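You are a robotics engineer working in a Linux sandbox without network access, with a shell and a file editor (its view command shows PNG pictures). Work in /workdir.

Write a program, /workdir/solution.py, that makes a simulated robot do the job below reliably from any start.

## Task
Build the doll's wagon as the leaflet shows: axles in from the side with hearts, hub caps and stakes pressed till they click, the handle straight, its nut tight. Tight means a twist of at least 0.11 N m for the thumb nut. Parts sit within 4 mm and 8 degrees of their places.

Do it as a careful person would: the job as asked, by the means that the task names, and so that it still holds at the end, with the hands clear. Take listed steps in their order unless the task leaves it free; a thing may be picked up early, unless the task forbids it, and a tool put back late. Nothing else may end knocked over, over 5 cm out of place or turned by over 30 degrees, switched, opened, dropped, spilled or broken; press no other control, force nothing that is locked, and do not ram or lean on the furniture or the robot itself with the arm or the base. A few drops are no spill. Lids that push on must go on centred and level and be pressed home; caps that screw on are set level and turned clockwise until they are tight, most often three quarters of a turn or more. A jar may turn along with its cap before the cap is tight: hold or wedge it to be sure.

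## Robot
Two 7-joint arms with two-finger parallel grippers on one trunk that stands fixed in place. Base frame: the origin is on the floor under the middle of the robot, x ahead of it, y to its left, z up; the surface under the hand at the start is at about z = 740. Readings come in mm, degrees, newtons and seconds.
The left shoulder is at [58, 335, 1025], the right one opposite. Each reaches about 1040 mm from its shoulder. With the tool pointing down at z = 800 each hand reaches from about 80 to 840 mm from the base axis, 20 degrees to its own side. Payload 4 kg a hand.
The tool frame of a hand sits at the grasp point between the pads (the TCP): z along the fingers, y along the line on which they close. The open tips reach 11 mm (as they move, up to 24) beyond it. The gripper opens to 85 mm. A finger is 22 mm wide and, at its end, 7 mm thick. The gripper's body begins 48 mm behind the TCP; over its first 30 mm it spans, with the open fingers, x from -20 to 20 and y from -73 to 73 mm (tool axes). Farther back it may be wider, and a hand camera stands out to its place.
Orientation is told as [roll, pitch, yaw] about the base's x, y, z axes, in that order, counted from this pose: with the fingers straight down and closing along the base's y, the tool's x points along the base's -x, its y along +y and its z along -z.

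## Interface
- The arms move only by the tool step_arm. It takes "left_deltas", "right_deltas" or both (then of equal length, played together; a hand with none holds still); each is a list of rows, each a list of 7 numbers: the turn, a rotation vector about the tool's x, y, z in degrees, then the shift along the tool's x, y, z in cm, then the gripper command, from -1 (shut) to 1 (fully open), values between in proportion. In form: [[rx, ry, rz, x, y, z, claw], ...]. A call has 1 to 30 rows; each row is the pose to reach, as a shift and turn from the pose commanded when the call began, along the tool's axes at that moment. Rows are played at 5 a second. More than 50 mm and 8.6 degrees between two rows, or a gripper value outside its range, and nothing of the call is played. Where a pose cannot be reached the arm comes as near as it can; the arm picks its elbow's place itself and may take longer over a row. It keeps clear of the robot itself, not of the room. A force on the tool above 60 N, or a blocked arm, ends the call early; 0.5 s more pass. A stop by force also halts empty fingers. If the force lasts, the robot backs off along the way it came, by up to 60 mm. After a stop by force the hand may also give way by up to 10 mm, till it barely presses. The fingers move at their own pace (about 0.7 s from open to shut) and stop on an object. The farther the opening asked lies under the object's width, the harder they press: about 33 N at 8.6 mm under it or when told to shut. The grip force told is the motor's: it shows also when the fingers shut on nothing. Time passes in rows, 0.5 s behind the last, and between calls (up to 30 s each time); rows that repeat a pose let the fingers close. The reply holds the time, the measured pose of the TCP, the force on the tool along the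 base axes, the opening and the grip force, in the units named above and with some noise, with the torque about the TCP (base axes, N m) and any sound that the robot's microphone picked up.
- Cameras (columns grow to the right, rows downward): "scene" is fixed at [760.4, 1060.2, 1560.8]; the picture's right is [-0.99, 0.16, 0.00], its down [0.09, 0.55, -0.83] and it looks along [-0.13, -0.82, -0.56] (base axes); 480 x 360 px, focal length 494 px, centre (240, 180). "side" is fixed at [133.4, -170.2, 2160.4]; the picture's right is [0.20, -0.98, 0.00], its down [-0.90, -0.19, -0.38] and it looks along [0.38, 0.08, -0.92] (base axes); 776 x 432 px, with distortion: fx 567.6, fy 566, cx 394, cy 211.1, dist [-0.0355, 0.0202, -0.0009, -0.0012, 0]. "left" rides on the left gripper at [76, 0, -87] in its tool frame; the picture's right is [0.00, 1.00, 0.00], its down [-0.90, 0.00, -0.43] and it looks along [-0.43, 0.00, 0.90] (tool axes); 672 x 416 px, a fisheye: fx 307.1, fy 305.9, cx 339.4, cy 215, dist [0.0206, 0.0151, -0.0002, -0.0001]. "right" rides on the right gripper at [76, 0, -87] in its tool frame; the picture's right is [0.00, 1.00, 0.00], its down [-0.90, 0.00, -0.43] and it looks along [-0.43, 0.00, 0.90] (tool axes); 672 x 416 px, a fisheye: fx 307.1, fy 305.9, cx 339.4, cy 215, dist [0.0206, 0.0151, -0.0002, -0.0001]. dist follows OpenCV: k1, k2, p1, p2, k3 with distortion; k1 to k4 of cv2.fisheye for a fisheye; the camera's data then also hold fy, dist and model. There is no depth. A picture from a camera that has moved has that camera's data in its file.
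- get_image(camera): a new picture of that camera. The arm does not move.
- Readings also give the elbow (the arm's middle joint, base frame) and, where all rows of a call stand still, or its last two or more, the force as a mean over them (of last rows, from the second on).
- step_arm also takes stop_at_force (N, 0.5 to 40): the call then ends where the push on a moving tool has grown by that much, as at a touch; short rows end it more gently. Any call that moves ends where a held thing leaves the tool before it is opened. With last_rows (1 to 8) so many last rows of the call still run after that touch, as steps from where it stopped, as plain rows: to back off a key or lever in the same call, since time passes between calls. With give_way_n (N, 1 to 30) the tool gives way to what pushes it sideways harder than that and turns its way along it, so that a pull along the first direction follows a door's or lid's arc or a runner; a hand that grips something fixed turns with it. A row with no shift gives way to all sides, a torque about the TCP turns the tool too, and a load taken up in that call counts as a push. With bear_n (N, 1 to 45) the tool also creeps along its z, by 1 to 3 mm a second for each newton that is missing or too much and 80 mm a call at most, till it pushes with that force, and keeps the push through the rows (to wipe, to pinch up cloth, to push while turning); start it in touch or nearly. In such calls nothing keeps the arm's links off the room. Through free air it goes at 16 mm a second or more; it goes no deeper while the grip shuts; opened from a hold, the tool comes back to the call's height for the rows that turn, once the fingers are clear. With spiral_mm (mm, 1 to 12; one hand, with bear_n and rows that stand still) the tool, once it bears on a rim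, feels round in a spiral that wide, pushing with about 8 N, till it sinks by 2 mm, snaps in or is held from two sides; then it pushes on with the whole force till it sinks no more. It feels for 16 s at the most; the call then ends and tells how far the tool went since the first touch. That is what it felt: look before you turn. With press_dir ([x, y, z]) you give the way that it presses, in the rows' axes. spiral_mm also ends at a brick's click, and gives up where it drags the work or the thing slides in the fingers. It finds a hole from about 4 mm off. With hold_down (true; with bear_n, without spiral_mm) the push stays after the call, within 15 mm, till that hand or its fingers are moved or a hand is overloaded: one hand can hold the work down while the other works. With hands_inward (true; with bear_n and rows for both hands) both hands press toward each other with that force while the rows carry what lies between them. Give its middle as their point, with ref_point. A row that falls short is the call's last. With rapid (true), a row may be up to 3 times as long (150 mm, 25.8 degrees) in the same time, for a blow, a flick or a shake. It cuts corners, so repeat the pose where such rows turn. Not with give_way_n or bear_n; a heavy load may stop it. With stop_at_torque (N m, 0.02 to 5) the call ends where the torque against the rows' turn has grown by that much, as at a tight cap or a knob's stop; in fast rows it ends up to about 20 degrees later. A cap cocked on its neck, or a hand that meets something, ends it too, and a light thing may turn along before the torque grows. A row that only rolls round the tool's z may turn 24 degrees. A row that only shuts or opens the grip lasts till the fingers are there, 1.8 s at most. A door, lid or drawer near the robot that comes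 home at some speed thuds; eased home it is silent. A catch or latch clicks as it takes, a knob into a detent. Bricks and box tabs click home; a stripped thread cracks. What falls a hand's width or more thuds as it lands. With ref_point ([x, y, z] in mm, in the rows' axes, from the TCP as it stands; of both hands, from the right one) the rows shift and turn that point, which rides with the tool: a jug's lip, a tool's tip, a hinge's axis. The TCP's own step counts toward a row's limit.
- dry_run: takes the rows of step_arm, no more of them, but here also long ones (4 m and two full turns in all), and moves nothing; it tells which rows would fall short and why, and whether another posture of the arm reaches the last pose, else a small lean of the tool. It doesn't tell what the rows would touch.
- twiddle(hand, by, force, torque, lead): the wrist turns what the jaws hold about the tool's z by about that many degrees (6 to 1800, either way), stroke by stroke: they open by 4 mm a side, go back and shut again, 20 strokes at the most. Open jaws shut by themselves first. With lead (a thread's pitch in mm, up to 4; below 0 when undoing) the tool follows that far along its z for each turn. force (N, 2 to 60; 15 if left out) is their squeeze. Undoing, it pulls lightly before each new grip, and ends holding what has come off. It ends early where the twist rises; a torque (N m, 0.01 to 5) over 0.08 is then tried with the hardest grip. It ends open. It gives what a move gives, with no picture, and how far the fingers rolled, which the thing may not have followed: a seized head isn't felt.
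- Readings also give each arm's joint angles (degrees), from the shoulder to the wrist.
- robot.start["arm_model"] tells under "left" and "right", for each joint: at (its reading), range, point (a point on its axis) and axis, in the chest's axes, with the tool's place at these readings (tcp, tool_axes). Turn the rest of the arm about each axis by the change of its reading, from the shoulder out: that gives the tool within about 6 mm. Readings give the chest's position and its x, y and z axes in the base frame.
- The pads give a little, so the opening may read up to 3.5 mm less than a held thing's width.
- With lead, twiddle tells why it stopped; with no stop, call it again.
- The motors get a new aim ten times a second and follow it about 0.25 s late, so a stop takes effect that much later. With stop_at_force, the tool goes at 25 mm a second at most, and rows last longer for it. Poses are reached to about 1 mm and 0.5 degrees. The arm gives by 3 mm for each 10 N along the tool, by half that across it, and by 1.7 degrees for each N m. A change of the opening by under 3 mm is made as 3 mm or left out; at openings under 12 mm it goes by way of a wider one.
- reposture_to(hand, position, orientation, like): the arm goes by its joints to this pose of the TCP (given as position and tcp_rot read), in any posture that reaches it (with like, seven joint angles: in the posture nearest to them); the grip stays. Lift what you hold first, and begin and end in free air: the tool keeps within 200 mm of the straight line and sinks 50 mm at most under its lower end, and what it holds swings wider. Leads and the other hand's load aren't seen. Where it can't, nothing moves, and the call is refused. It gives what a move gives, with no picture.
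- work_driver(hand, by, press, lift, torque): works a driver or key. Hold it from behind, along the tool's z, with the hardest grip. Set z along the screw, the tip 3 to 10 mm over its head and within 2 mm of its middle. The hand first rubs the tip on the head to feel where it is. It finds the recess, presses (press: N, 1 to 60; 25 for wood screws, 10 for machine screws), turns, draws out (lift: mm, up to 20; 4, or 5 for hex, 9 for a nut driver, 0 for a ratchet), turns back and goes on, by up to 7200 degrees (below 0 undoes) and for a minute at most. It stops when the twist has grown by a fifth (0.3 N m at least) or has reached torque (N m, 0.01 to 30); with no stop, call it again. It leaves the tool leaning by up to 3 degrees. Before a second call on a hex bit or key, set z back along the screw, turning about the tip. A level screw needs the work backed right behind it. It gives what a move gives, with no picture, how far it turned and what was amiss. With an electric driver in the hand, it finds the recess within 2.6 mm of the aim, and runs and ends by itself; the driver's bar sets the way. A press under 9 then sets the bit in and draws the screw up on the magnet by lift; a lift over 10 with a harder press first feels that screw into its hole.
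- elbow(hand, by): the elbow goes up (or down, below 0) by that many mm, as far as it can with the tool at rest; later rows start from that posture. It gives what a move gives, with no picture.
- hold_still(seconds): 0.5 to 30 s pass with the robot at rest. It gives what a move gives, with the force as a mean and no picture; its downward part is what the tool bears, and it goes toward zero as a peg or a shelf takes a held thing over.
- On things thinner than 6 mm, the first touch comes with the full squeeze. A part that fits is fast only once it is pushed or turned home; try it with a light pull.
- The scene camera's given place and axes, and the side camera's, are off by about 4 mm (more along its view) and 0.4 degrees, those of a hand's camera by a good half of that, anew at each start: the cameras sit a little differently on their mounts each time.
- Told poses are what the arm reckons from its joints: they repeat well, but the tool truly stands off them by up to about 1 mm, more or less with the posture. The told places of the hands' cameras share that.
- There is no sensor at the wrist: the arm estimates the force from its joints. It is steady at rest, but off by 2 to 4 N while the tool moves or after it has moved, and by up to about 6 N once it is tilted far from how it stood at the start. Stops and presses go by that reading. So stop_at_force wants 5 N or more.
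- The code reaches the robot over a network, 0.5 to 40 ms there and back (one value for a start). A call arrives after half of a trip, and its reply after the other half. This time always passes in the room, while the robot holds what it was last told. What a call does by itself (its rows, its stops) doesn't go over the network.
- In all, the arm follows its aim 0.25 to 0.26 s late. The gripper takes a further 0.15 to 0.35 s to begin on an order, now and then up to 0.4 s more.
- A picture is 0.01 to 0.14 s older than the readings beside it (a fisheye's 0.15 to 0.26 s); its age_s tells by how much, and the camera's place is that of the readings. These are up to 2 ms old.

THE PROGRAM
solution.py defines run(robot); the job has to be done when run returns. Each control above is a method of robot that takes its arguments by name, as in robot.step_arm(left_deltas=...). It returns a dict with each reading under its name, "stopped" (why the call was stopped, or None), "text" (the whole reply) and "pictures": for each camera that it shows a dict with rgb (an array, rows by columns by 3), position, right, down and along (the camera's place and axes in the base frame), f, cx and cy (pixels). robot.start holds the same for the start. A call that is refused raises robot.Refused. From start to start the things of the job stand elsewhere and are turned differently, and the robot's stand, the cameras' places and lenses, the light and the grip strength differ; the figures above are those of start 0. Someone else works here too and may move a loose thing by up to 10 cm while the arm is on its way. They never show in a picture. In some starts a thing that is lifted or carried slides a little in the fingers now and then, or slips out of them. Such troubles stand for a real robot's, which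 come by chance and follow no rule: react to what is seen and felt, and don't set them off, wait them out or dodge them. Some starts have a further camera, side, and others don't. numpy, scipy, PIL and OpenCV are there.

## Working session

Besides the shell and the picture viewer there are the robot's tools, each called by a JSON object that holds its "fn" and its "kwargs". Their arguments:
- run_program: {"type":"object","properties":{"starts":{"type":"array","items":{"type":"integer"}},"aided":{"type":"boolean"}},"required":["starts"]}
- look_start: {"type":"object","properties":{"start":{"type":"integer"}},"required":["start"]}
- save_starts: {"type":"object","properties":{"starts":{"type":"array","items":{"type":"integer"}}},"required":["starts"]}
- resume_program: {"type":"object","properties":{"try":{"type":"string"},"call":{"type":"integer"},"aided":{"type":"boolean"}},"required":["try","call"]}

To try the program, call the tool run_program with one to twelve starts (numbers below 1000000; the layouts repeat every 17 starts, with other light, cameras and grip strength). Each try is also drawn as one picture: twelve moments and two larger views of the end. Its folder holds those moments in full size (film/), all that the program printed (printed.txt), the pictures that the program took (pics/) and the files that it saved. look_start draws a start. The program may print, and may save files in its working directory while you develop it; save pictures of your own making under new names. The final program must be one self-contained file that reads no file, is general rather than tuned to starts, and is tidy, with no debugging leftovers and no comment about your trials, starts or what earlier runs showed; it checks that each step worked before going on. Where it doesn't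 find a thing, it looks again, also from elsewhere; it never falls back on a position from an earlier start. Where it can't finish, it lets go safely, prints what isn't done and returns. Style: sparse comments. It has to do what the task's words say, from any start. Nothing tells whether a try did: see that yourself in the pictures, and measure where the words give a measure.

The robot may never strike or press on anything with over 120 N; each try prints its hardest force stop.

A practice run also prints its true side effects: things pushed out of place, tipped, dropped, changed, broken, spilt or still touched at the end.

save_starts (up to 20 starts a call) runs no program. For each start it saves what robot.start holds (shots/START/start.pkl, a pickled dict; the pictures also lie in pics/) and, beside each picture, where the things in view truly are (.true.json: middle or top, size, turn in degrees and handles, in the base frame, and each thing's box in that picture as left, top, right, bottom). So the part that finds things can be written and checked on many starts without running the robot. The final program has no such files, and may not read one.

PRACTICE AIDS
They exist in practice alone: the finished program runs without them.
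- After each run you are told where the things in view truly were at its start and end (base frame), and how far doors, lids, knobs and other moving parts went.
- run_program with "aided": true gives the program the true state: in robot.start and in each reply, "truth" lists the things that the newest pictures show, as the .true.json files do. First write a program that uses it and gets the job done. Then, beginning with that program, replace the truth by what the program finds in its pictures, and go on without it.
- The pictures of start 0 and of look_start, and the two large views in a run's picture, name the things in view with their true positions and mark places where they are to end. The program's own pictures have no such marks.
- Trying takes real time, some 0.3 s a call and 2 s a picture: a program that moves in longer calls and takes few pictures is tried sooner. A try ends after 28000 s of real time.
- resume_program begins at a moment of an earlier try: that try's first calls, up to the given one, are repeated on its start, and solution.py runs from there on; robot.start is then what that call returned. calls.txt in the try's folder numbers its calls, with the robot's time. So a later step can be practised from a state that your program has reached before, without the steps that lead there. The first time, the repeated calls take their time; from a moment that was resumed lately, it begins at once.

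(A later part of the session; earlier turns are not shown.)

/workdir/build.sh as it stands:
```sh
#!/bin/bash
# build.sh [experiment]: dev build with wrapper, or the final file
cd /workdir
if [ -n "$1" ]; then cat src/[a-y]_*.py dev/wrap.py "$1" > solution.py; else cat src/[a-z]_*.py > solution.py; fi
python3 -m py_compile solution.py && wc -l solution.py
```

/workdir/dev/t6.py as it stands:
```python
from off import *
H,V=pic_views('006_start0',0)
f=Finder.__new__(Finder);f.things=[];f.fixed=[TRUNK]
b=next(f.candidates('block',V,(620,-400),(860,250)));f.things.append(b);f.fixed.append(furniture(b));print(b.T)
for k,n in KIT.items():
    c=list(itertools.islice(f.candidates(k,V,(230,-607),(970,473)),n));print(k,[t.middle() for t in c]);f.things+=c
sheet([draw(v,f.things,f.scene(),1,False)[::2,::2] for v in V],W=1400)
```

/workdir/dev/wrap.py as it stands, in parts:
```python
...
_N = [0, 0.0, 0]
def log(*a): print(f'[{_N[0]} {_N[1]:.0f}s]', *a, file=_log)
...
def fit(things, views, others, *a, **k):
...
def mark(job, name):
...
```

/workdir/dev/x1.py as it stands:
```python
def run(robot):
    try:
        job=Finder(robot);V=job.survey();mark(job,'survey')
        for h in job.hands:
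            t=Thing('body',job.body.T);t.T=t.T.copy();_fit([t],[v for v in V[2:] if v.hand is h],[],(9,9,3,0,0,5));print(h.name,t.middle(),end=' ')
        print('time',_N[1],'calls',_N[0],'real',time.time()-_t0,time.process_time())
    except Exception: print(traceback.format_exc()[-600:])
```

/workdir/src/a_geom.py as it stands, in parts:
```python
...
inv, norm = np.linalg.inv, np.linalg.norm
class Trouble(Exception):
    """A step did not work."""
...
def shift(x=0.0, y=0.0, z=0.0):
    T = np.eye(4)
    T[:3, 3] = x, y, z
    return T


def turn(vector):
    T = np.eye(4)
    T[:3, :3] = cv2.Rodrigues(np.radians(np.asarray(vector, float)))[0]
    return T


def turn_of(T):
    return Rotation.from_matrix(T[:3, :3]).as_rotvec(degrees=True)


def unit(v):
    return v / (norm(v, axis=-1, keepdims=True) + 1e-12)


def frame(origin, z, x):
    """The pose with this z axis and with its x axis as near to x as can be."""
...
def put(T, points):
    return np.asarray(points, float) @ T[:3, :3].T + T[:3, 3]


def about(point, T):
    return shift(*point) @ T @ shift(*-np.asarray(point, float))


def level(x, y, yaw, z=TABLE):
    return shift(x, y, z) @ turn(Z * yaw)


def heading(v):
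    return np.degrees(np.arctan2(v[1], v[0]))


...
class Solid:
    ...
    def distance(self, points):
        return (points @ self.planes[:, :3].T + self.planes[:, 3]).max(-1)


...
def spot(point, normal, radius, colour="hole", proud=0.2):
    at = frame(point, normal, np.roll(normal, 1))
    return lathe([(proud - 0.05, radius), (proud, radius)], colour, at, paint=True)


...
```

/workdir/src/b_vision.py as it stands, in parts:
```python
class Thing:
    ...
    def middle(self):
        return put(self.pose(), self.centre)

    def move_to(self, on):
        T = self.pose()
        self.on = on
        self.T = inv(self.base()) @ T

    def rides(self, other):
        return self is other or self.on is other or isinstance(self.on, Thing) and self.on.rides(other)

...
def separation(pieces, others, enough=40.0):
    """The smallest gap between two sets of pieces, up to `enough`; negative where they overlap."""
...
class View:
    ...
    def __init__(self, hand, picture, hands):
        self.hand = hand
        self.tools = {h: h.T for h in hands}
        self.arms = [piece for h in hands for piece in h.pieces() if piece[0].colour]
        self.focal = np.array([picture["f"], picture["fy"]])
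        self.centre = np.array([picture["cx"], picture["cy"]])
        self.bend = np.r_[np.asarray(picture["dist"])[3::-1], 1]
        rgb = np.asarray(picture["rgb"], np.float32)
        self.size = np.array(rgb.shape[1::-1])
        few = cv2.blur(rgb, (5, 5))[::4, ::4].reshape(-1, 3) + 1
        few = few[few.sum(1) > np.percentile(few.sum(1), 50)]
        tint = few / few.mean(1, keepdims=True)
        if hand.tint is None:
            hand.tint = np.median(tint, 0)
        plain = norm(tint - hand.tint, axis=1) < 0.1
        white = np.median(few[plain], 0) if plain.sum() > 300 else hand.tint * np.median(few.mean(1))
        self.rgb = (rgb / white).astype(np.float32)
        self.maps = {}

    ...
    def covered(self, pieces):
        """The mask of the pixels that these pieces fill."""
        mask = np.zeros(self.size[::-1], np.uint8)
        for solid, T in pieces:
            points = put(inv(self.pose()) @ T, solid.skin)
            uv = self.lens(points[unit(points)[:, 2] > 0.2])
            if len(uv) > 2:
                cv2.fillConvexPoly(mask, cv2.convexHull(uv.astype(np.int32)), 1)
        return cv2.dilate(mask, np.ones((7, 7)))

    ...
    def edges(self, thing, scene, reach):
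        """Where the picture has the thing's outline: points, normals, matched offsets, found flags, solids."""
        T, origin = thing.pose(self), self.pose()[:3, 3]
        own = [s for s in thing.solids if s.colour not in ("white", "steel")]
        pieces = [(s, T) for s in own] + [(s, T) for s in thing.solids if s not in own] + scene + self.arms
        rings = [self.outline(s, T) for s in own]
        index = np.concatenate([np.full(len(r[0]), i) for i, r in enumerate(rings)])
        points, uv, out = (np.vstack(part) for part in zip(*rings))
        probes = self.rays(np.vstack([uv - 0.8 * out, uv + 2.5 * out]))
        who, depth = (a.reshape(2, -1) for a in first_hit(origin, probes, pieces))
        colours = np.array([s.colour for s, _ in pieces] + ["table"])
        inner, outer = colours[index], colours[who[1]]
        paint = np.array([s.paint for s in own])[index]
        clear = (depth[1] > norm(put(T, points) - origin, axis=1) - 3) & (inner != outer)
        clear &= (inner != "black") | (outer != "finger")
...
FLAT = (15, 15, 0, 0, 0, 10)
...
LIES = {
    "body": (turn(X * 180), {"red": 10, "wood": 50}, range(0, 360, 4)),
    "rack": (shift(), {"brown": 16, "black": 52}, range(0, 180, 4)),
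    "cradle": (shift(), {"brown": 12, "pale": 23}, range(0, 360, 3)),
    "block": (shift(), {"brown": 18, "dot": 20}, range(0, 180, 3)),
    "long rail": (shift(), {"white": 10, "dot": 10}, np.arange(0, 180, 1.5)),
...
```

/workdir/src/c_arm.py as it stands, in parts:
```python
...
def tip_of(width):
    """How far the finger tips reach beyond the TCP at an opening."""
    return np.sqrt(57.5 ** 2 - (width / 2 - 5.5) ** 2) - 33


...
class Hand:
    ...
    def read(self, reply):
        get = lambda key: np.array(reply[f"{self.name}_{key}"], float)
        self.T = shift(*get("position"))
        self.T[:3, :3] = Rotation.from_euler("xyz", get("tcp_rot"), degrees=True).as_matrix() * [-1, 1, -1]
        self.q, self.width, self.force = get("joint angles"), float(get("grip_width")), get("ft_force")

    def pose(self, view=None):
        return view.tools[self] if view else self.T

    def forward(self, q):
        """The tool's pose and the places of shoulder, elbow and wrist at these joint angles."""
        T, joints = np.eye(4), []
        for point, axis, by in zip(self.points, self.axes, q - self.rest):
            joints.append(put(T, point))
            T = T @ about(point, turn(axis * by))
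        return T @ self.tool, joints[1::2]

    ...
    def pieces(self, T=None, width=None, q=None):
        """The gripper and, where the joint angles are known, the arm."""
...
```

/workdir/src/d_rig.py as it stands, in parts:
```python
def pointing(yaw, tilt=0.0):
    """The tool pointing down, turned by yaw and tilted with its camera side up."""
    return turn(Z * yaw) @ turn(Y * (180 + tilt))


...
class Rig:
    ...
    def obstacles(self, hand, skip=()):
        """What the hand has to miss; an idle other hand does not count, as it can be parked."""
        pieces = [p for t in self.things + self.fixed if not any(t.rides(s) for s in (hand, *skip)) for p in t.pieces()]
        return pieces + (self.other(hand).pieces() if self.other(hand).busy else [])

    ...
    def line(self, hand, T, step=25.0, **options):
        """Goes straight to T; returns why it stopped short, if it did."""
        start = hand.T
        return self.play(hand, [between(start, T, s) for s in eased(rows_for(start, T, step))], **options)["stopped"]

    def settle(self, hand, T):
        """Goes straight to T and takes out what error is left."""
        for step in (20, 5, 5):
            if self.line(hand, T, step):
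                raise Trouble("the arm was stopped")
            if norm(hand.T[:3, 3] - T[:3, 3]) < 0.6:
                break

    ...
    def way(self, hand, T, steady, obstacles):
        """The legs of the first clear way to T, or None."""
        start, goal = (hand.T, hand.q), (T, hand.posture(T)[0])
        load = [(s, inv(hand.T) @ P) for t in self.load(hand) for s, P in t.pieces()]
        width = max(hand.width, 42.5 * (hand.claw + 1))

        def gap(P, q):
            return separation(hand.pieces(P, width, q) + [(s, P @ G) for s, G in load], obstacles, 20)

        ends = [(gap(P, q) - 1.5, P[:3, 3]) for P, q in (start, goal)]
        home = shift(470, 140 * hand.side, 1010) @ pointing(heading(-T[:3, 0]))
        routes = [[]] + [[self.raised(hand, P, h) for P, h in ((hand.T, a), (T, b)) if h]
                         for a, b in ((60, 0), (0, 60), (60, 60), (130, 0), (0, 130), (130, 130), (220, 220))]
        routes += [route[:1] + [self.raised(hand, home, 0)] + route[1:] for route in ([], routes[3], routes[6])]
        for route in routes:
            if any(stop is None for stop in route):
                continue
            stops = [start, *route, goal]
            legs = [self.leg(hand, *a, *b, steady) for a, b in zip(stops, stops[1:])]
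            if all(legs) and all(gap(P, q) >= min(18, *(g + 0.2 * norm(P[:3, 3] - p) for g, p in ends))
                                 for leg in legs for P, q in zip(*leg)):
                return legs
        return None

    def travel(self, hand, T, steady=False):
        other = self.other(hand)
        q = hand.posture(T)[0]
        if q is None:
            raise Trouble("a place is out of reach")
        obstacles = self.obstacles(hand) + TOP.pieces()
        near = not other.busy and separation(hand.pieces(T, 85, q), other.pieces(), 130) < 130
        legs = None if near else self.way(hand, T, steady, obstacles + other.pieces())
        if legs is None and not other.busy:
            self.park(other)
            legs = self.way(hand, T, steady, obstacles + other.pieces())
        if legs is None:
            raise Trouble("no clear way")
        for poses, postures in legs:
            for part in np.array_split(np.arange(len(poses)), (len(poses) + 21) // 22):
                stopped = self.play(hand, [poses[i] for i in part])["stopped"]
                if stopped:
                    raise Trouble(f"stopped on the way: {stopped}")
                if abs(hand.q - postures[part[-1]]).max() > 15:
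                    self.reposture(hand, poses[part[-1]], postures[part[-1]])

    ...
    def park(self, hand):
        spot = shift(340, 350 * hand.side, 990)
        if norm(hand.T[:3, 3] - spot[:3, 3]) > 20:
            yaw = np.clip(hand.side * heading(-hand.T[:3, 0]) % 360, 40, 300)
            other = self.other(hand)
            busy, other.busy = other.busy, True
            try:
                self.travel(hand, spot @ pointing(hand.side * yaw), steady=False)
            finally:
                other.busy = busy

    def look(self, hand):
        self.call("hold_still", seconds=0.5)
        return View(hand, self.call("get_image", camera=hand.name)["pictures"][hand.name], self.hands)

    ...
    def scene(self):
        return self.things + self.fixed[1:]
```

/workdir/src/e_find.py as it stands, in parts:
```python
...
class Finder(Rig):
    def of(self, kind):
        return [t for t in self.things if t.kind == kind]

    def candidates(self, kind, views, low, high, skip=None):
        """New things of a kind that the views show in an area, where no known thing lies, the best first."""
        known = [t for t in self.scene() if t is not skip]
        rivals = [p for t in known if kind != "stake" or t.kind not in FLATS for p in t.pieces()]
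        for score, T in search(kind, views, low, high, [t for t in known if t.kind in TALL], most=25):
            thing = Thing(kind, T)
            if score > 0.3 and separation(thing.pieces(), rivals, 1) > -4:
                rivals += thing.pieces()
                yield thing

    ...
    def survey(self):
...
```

View /workdir/v/a.png

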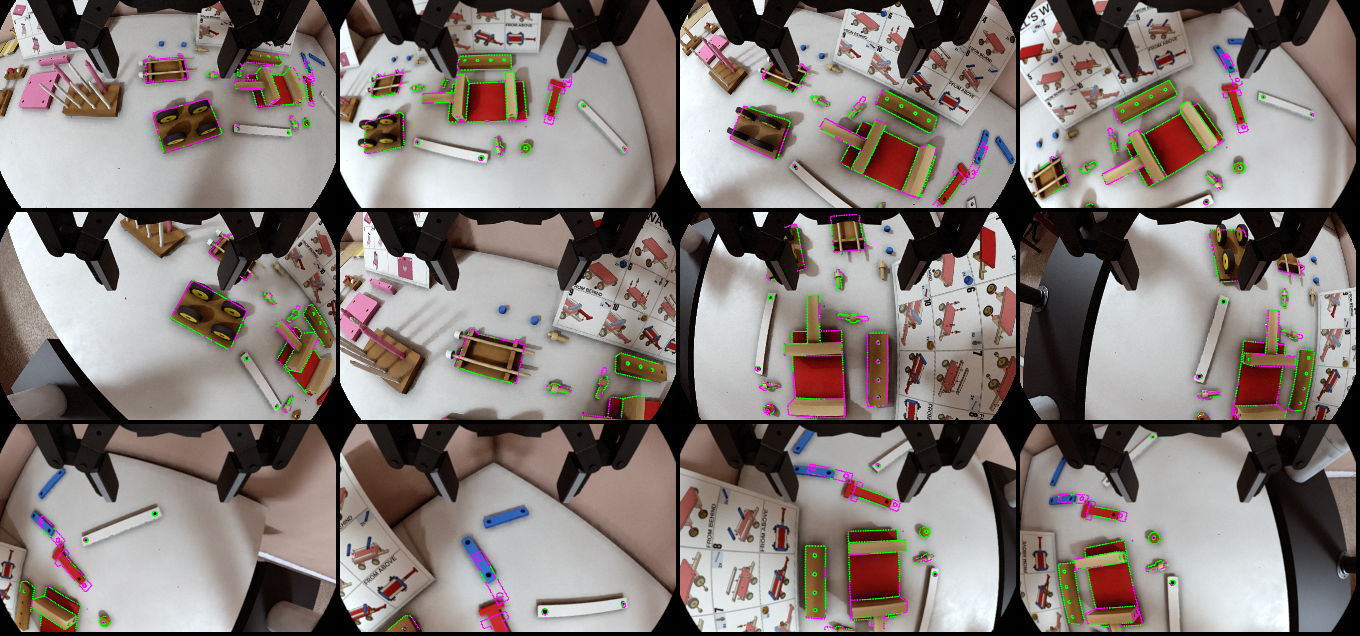

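```bash
cd /workdir; python3 - <<'E'
import re
def sub(f,a,b):
    s=open(f).read();assert a in s,(f,a);open(f,'w').write(s.replace(a,b))
sub('src/b_vision.py',"""        for solid, T in pieces:
            points = put(inv(self.pose()) @ T, solid.skin)""","""        for solid, T in (p for p in pieces if p[0].colour):
            points = put(inv(self.pose()) @ T, solid.skin)""")
sub('src/b_vision.py',"""        pieces = [(s, T) for s in own] + [(s, T) for s in thing.solids if s not in own] + scene + self.arms
""","""        pieces = [(s, T) for s in own] + [(s, T) for s in thing.solids if s not in own]
        pieces += [p for p in scene + self.arms if p[0].colour]
""")
sub('src/c_arm.py',"x","x")
sub('src/b_vision.py',"[piece for h in hands for piece in h.pieces() if piece[0].colour]","[piece for h in hands for piece in h.pieces()]")
sub('src/e_find.py',"""            if score > 0.3 and separation(thing.pieces(), rivals, 1) > -4:""","""            centres = put(T, [s.centre for s in thing.solids])
            if score > 0.3 and all(s.distance(put(inv(P), centres)).min() > 1 for s, P in rivals):""")
sub('src/d_rig.py',"""                if abs(hand.q - postures[part[-1]]).max() > 15:""","""                if norm(hand.forward(hand.q)[1][1] - hand.forward(postures[part[-1]])[1][1]) > 60:""")
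sub('src/d_rig.py',"""        spot = shift(340, 350 * hand.side, 990)
        if norm(hand.T[:3, 3] - spot[:3, 3]) > 20:
            yaw = np.clip(hand.side * heading(-hand.T[:3, 0]) % 360, 40, 300)
""","""        spot = shift(400, 360 * hand.side, 1000)
        if norm(hand.T[:3, 3] - spot[:3, 3]) > 20:
            yaw = np.clip(180 - hand.q[6], 40, 320)
""")
sub('src/d_rig.py',"pointing(hand.side * yaw), steady=False)","pointing(hand.side * yaw))")
sub('src/d_rig.py',"""        home = shift(470, 140 * hand.side, 1010) @ pointing(heading(-T[:3, 0]))
""","""        home = shift(470, 140 * hand.side, 1010) @ (about((0, 0, 0), shift(*-T[:3, 3]) @ T) if steady else
                                                    pointing(hand.side * np.clip(160 - goal[1][6], 20, 300)))
""")
sub('src/d_rig.py',"(about((0, 0, 0), shift(*-T[:3, 3]) @ T) if steady else","(shift(*-T[:3, 3]) @ T if steady else")
E
cat > dev/sub.py <<'E'
def sub(f,a,b):
    f='/workdir/'+f;s=open(f).read();assert s.count(a)>=1,(f,a);open(f,'w').write(s.replace(a,b))
E
cd dev; sed -i '$d' t6.py; python3 t6.py | tail -9; cd ..; ./build.sh dev/x1.py
```

```text
body [array([612.74, -65.02, 767.9 ])]
rack [array([508., 213., 748.])]
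cradle [array([678. , 267. , 751.5])]
long rail [array([ 534., -421.,  745.]), array([482.,  -9., 745.])]
short rail [array([ 764., -351.,  745.]), array([ 794., -463.,  745.])]
handle [array([ 628. , -285. ,  744.5])]
nut [array([ 494. , -197. ,  747.1])]
cap [array([788. , 203. , 746.4]), array([790. , 279. , 746.4])]
stake [array([682.03,  28.99, 747.46]), array([764.  , 143.03, 747.46]), array([660.  , 119.03, 747.46]), array([ 495.97, -135.01,  747.46])]
947 solution.py
```

```bash
cd /workdir; cat > src/f_handle.py <<'E'


# ---------------------------------------------------------------- handling

class Grip:
    """Where the tool is, in a thing's frame, when the finger tips reach `beyond` past a point of it."""

    def __init__(self, point, along, camera, width, beyond, spare=14, penalty=0.0, aside=0.0):
        self.T = frame(point, along, camera) @ shift(aside, 0, beyond - tip_of(width))
        self.width, self.opening, self.penalty = width, min(width + spare, 85), penalty


def leaning(down, toward, tilt):
    """The tool's z and x with the camera toward `toward` and that side tilted up."""
    c, s = np.cos(np.radians(tilt)), np.sin(np.radians(tilt))
    return c * down + s * toward, c * toward - s * down


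HOVER = shift(0, 0, -65)


class Handler(Finder):
    def plan(self, thing, hands, grips, goals=(None,), where=None):
        """The best hand, grip and goal to take a thing (lying at `where`) and bring it to one of the goals."""
        best, choice = np.inf, None
        start = thing.pose() if where is None else where
        for hand in hands:
            around = self.obstacles(hand, [thing])
            whole = around + [(s, start @ inv(thing.pose()) @ P) for t in self.things if t.rides(thing) for s, P in t.pieces()]
            for grip in sorted(grips, key=lambda g: g.penalty):
                cost = grip.penalty
                for T in (start @ grip.T, start @ grip.T @ HOVER):
                    if cost < best:
                        cost += self.cost(hand, T, grip.opening, whole)
                for goal in goals:
                    total = cost
                    for T in () if goal is None else (goal @ grip.T, goal @ grip.T @ HOVER):
                        if total < best:
                            total += self.cost(hand, T, grip.opening, around)
                    if total < best:
                        best, choice = total, (hand, grip, goal)
        return choice

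    def check(self, thing, views, give=FLAT, reach=10):
        """Fits a thing to the views; where they do not show it, it keeps its pose and False is returned."""
        before = thing.T
        if fit([thing], views, self.scene(), give, reach)[0] < 0.5:
            thing.T = before
            return False
        return True

    def reach(self, hand, thing, grip, give=FLAT):
        """Brings the open fingers round a thing, by sight, and shuts them."""
        self.grip(hand, max(grip.opening, 55))
        self.travel(hand, thing.pose() @ grip.T @ HOVER)
        if not self.check(thing, [self.look(hand)], give):
            raise Trouble(f"the {thing.kind} is not where it was")
        T = thing.pose() @ grip.T
        self.grip(hand, grip.opening)
        self.settle(hand, T @ shift(0, 0, -35))
        if self.line(hand, T, 10, stop_at_force=12):
            raise Trouble(f"the fingers met something at the {thing.kind}")
        self.grip(hand, 0)
        if not -5 < hand.width - grip.width < 3:
            raise Trouble(f"the fingers missed the {thing.kind}")

    def take(self, hand, thing, grip, give=FLAT):
        self.reach(hand, thing, grip, give)
        error = inv(hand.T) @ thing.pose() @ grip.T
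        thing.on = hand
        thing.T = shift(error[0, 3], 0, error[2, 3]) @ turn(Y * turn_of(error)[1]) @ inv(grip.T)

    def lift(self, hand, height):
        if self.line(hand, shift(0, 0, height) @ hand.T, 15):
            raise Trouble("stopped while lifting")

    def let_go(self, hand, opening, back=HOVER):
        self.grip(hand, opening)
        hand.busy = False
        self.line(hand, hand.T @ back)

    def set_down(self, hand, thing, goal, opening):
        T = goal @ inv(thing.T)
        self.travel(hand, shift(0, 0, 45) @ T, steady=thing.kind == "body")
        self.settle(hand, shift(0, 0, 8) @ T)
        self.line(hand, shift(0, 0, -1) @ T, 4, stop_at_force=8)
        thing.on, thing.T = None, goal
        self.let_go(hand, opening)
E
cat > dev/x2.py <<'E'
def brief(job):
    for t in job.reply.get('truth',[]) if False else []: pass
def tru(job,*names):
    r=job.robot.get_image(camera='side');_N[0]+=1
    T=r['truth'];T=T['things'] if isinstance(T,dict) else T
    for t in T:
        if any(n in t['name'] for n in names): log('TRUE',t['name'],t['centre'],t['yaw'],t['tilt'])
def both(job,thing,hand,sigma=(3,3,3,5,5,5)):
    v=job.look(hand);T=thing.T
    fit([thing],[v],job.scene(),(3,1,3,1,5,1));thing.T=T
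    return v
def run(robot):
    try:
        job=Handler(robot);job.survey();mark(job,'survey');L,R=job.hands;body=job.body
        # clear by hand for this layout
        for kind,near,to in (('long rail',(481,-10),level(300,-20,90)),('stake',(495,-133),level(300,-200,90)@LIES['stake'][0]),('nut',(492,-197),level(300,-280,0))):
            t=min(job.of(kind),key=lambda t:norm(t.middle()[:2]-near))
            if kind=='long rail': G=[Grip((0,0,10),-Z,s*X,22,8.3) for s in(1,-1)]
            if kind=='nut': G=[Grip((0,0,14),-Z,turn(Z*a)[:3,0],24,12) for a in range(0,360,30)]
            if kind=='stake':
                B=inv(t.pose())[:3,:3];G=[Grip((0,0,-15),B@-Z,s*Z,17,6.8) for s in(1,-1)]
            h,g,goal=job.plan(t,[R],G,[to]);job.take(h,t,g);job.lift(h,50);both(job,t,h);job.set_down(h,t,goal,g.opening);job.check(t,[job.look(h)])
        G=[Grip((-62,0,-56),Z,s*Y,22,30,20) for s in(1,-1)]
        h,g,goal=job.plan(body,[R],G,[level(500,-150,0)@turn(X*180)])
        job.take(h,body,g);job.lift(h,60);both(job,body,h);job.set_down(h,body,goal,50);job.check(body,[job.look(h)]);tru(job,'body','stake')
        mark(job,'A')
        axle=job.of('axle')[0];B=inv(axle.pose())[:3,:3]
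        G=[Grip((0,0,-65),*leaning(B@-Z,Z,15),6,7)]
        h,g,_=job.plan(axle,[L],G);job.take(L,axle,g);job.lift(L,60);both(job,axle,L)
        wheel=min(job.of('wheel'),key=lambda t:norm(t.middle()[:2]-(491,168)))
        def target(gap):
            n=wheel.pose()[:3,2];n=unit(n*[1,1,0])*np.sign(n[0]);up=put(axle.T,(0,0,0))
            P=frame(wheel.middle()-n*(7+gap),n,-Z);A=frame((0,0,0),axle.T[:3,2],Z);A[:3,3]=axle.T[:3,3]
            return P@inv(A)
        job.travel(L,shift(0,0,40)@target(25));job.settle(L,target(25));v=job.look(L);job.check(wheel,[v],(5,5,2,3,3,5));mark(job,'thread')
        job.settle(L,target(4));log('thread',job.line(L,target(-44),5,stop_at_force=7));v=job.look(L);job.check(wheel,[v],(5,5,2,3,3,5))
        wheel.move_to(axle);job.lift(L,70);v=job.look(L);job.check(wheel,[v],(2,2,8,3,3,0));tru(job,'wheel','axle')
        mark(job,'threaded')
        g=Grip((-62,28,-56),*leaning(Z,Y,-30),22,18,20);job.reach(R,body,g);R.busy=True
        def target(gap):
            P=body.pose()@frame((-62,-55-gap,-44),Y,Z);A=frame((0,0,0),axle.T[:3,2],Z);A[:3,3]=axle.T[:3,3]
            return P@inv(A)
        job.travel(L,shift(0,0,40)@target(25),steady=True);job.settle(L,target(20));v=job.look(L);job.check(body,[v]);T=axle.T;fit([axle],[v],job.scene(),(3,1,3,1,5,1));axle.T=T;job.check(wheel,[v],(2,2,8,3,3,0))
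        mark(job,'insert')
        job.settle(L,target(4));log('insert',job.line(L,target(-34),5,stop_at_force=7));v=job.look(L);tru(job,'wheel','axle','body')
        mark(job,'inserted')
        print('time',_N[1],'calls',_N[0],'real',time.time()-_t0,time.process_time())
    except Exception: print(traceback.format_exc()[-600:])
E
./build.sh dev/x2.py
```

```text
1076 solution.py
```

{"fn": "run_program", "kwargs": {"starts": [0], "aided": true}}

```text
start 0: the program ran to its end; ended at 114 s after 58 calls; force stops 0; side effects: none; picture: runs/007_start0/film.png
truly, at the start (base frame, mm): doll wagon body middle [614.0, -65.0, 768.0], turned 93.0 degrees; wagon axle middle [657.0, 260.0, 761.0], turned -174.0 degrees; wagon wheel middle [468.0, 244.0, 774.0], turned -74.0 degrees; wagon wheel middle [491.0, 168.0, 774.0], turned -74.0 degrees; wagon axle middle [701.0, 264.0, 761.0], turned -174.0 degrees; wagon wheel middle [522.0, 260.0, 774.0], turned -74.0 degrees; wagon wheel middle [544.0, 183.0, 774.0], turned -74.0 degrees; long side rail middle [481.0, -10.0, 745.0], turned 82.0 degrees; short end rail middle [764.0, -351.0, 745.0], turned 170.0 degrees; long side rail middle [535.0, -422.0, 745.0], turned 41.0 degrees; short end rail middle [796.0, -465.0, 745.0], turned 66.0 degrees; wagon handle middle [627.0, -285.0, 744.0], turned -21.0 degrees; hub cap middle [792.0, 281.0, 746.0], turned -40.0 degrees; hub cap middle [789.0, 204.0, 746.0], turned 96.0 degrees; corner stake middle [659.0, 120.0, 748.0], turned -23.0 degrees; corner stake middle [495.0, -133.0, 748.0], turned -82.0 degrees
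truly, at the end (base frame, mm): doll wagon body middle [614.0, -65.0, 768.0], turned 93.0 degrees; wagon axle middle [657.0, 260.0, 761.0], turned -174.0 degrees; wagon wheel middle [468.0, 244.0, 774.0], turned -74.0 degrees; wagon wheel middle [491.0, 168.0, 774.0], turned -74.0 degrees; wagon axle middle [701.0, 264.0, 761.0], turned -174.0 degrees; wagon wheel middle [522.0, 260.0, 774.0], turned -74.0 degrees; wagon wheel middle [544.0, 183.0, 774.0], turned -74.0 degrees; long side rail middle [481.0, -10.0, 745.0], turned 82.0 degrees; short end rail middle [764.0, -351.0, 745.0], turned 170.0 degrees; long side rail middle [535.0, -422.0, 745.0], turned 41.0 degrees; short end rail middle [796.0, -465.0, 745.0], turned 66.0 degrees; wagon handle middle [627.0, -285.0, 744.0], turned -21.0 degrees; hub cap middle [792.0, 281.0, 746.0], turned -40.0 degrees; hub cap middle [789.0, 204.0, 746.0], turned 96.0 degrees; corner stake middle [659.0, 120.0, 748.0], turned -23.0 degrees; corner stake middle [495.0, -133.0, 748.0], turned -82.0 degrees
Traceback (most recent call last):
  File "solution.py", line 1050, in run
    h,g,goal=job.plan(t,[R],G,[to]);job.take(h,t,g);job.lift(h,50);both(job,t,h);job.set_down(h,t,goal,g.opening);job.check(t,[job.look(h)])
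    ^^^^^^^^
TypeError: cannot unpack non-iterable NoneType object
```

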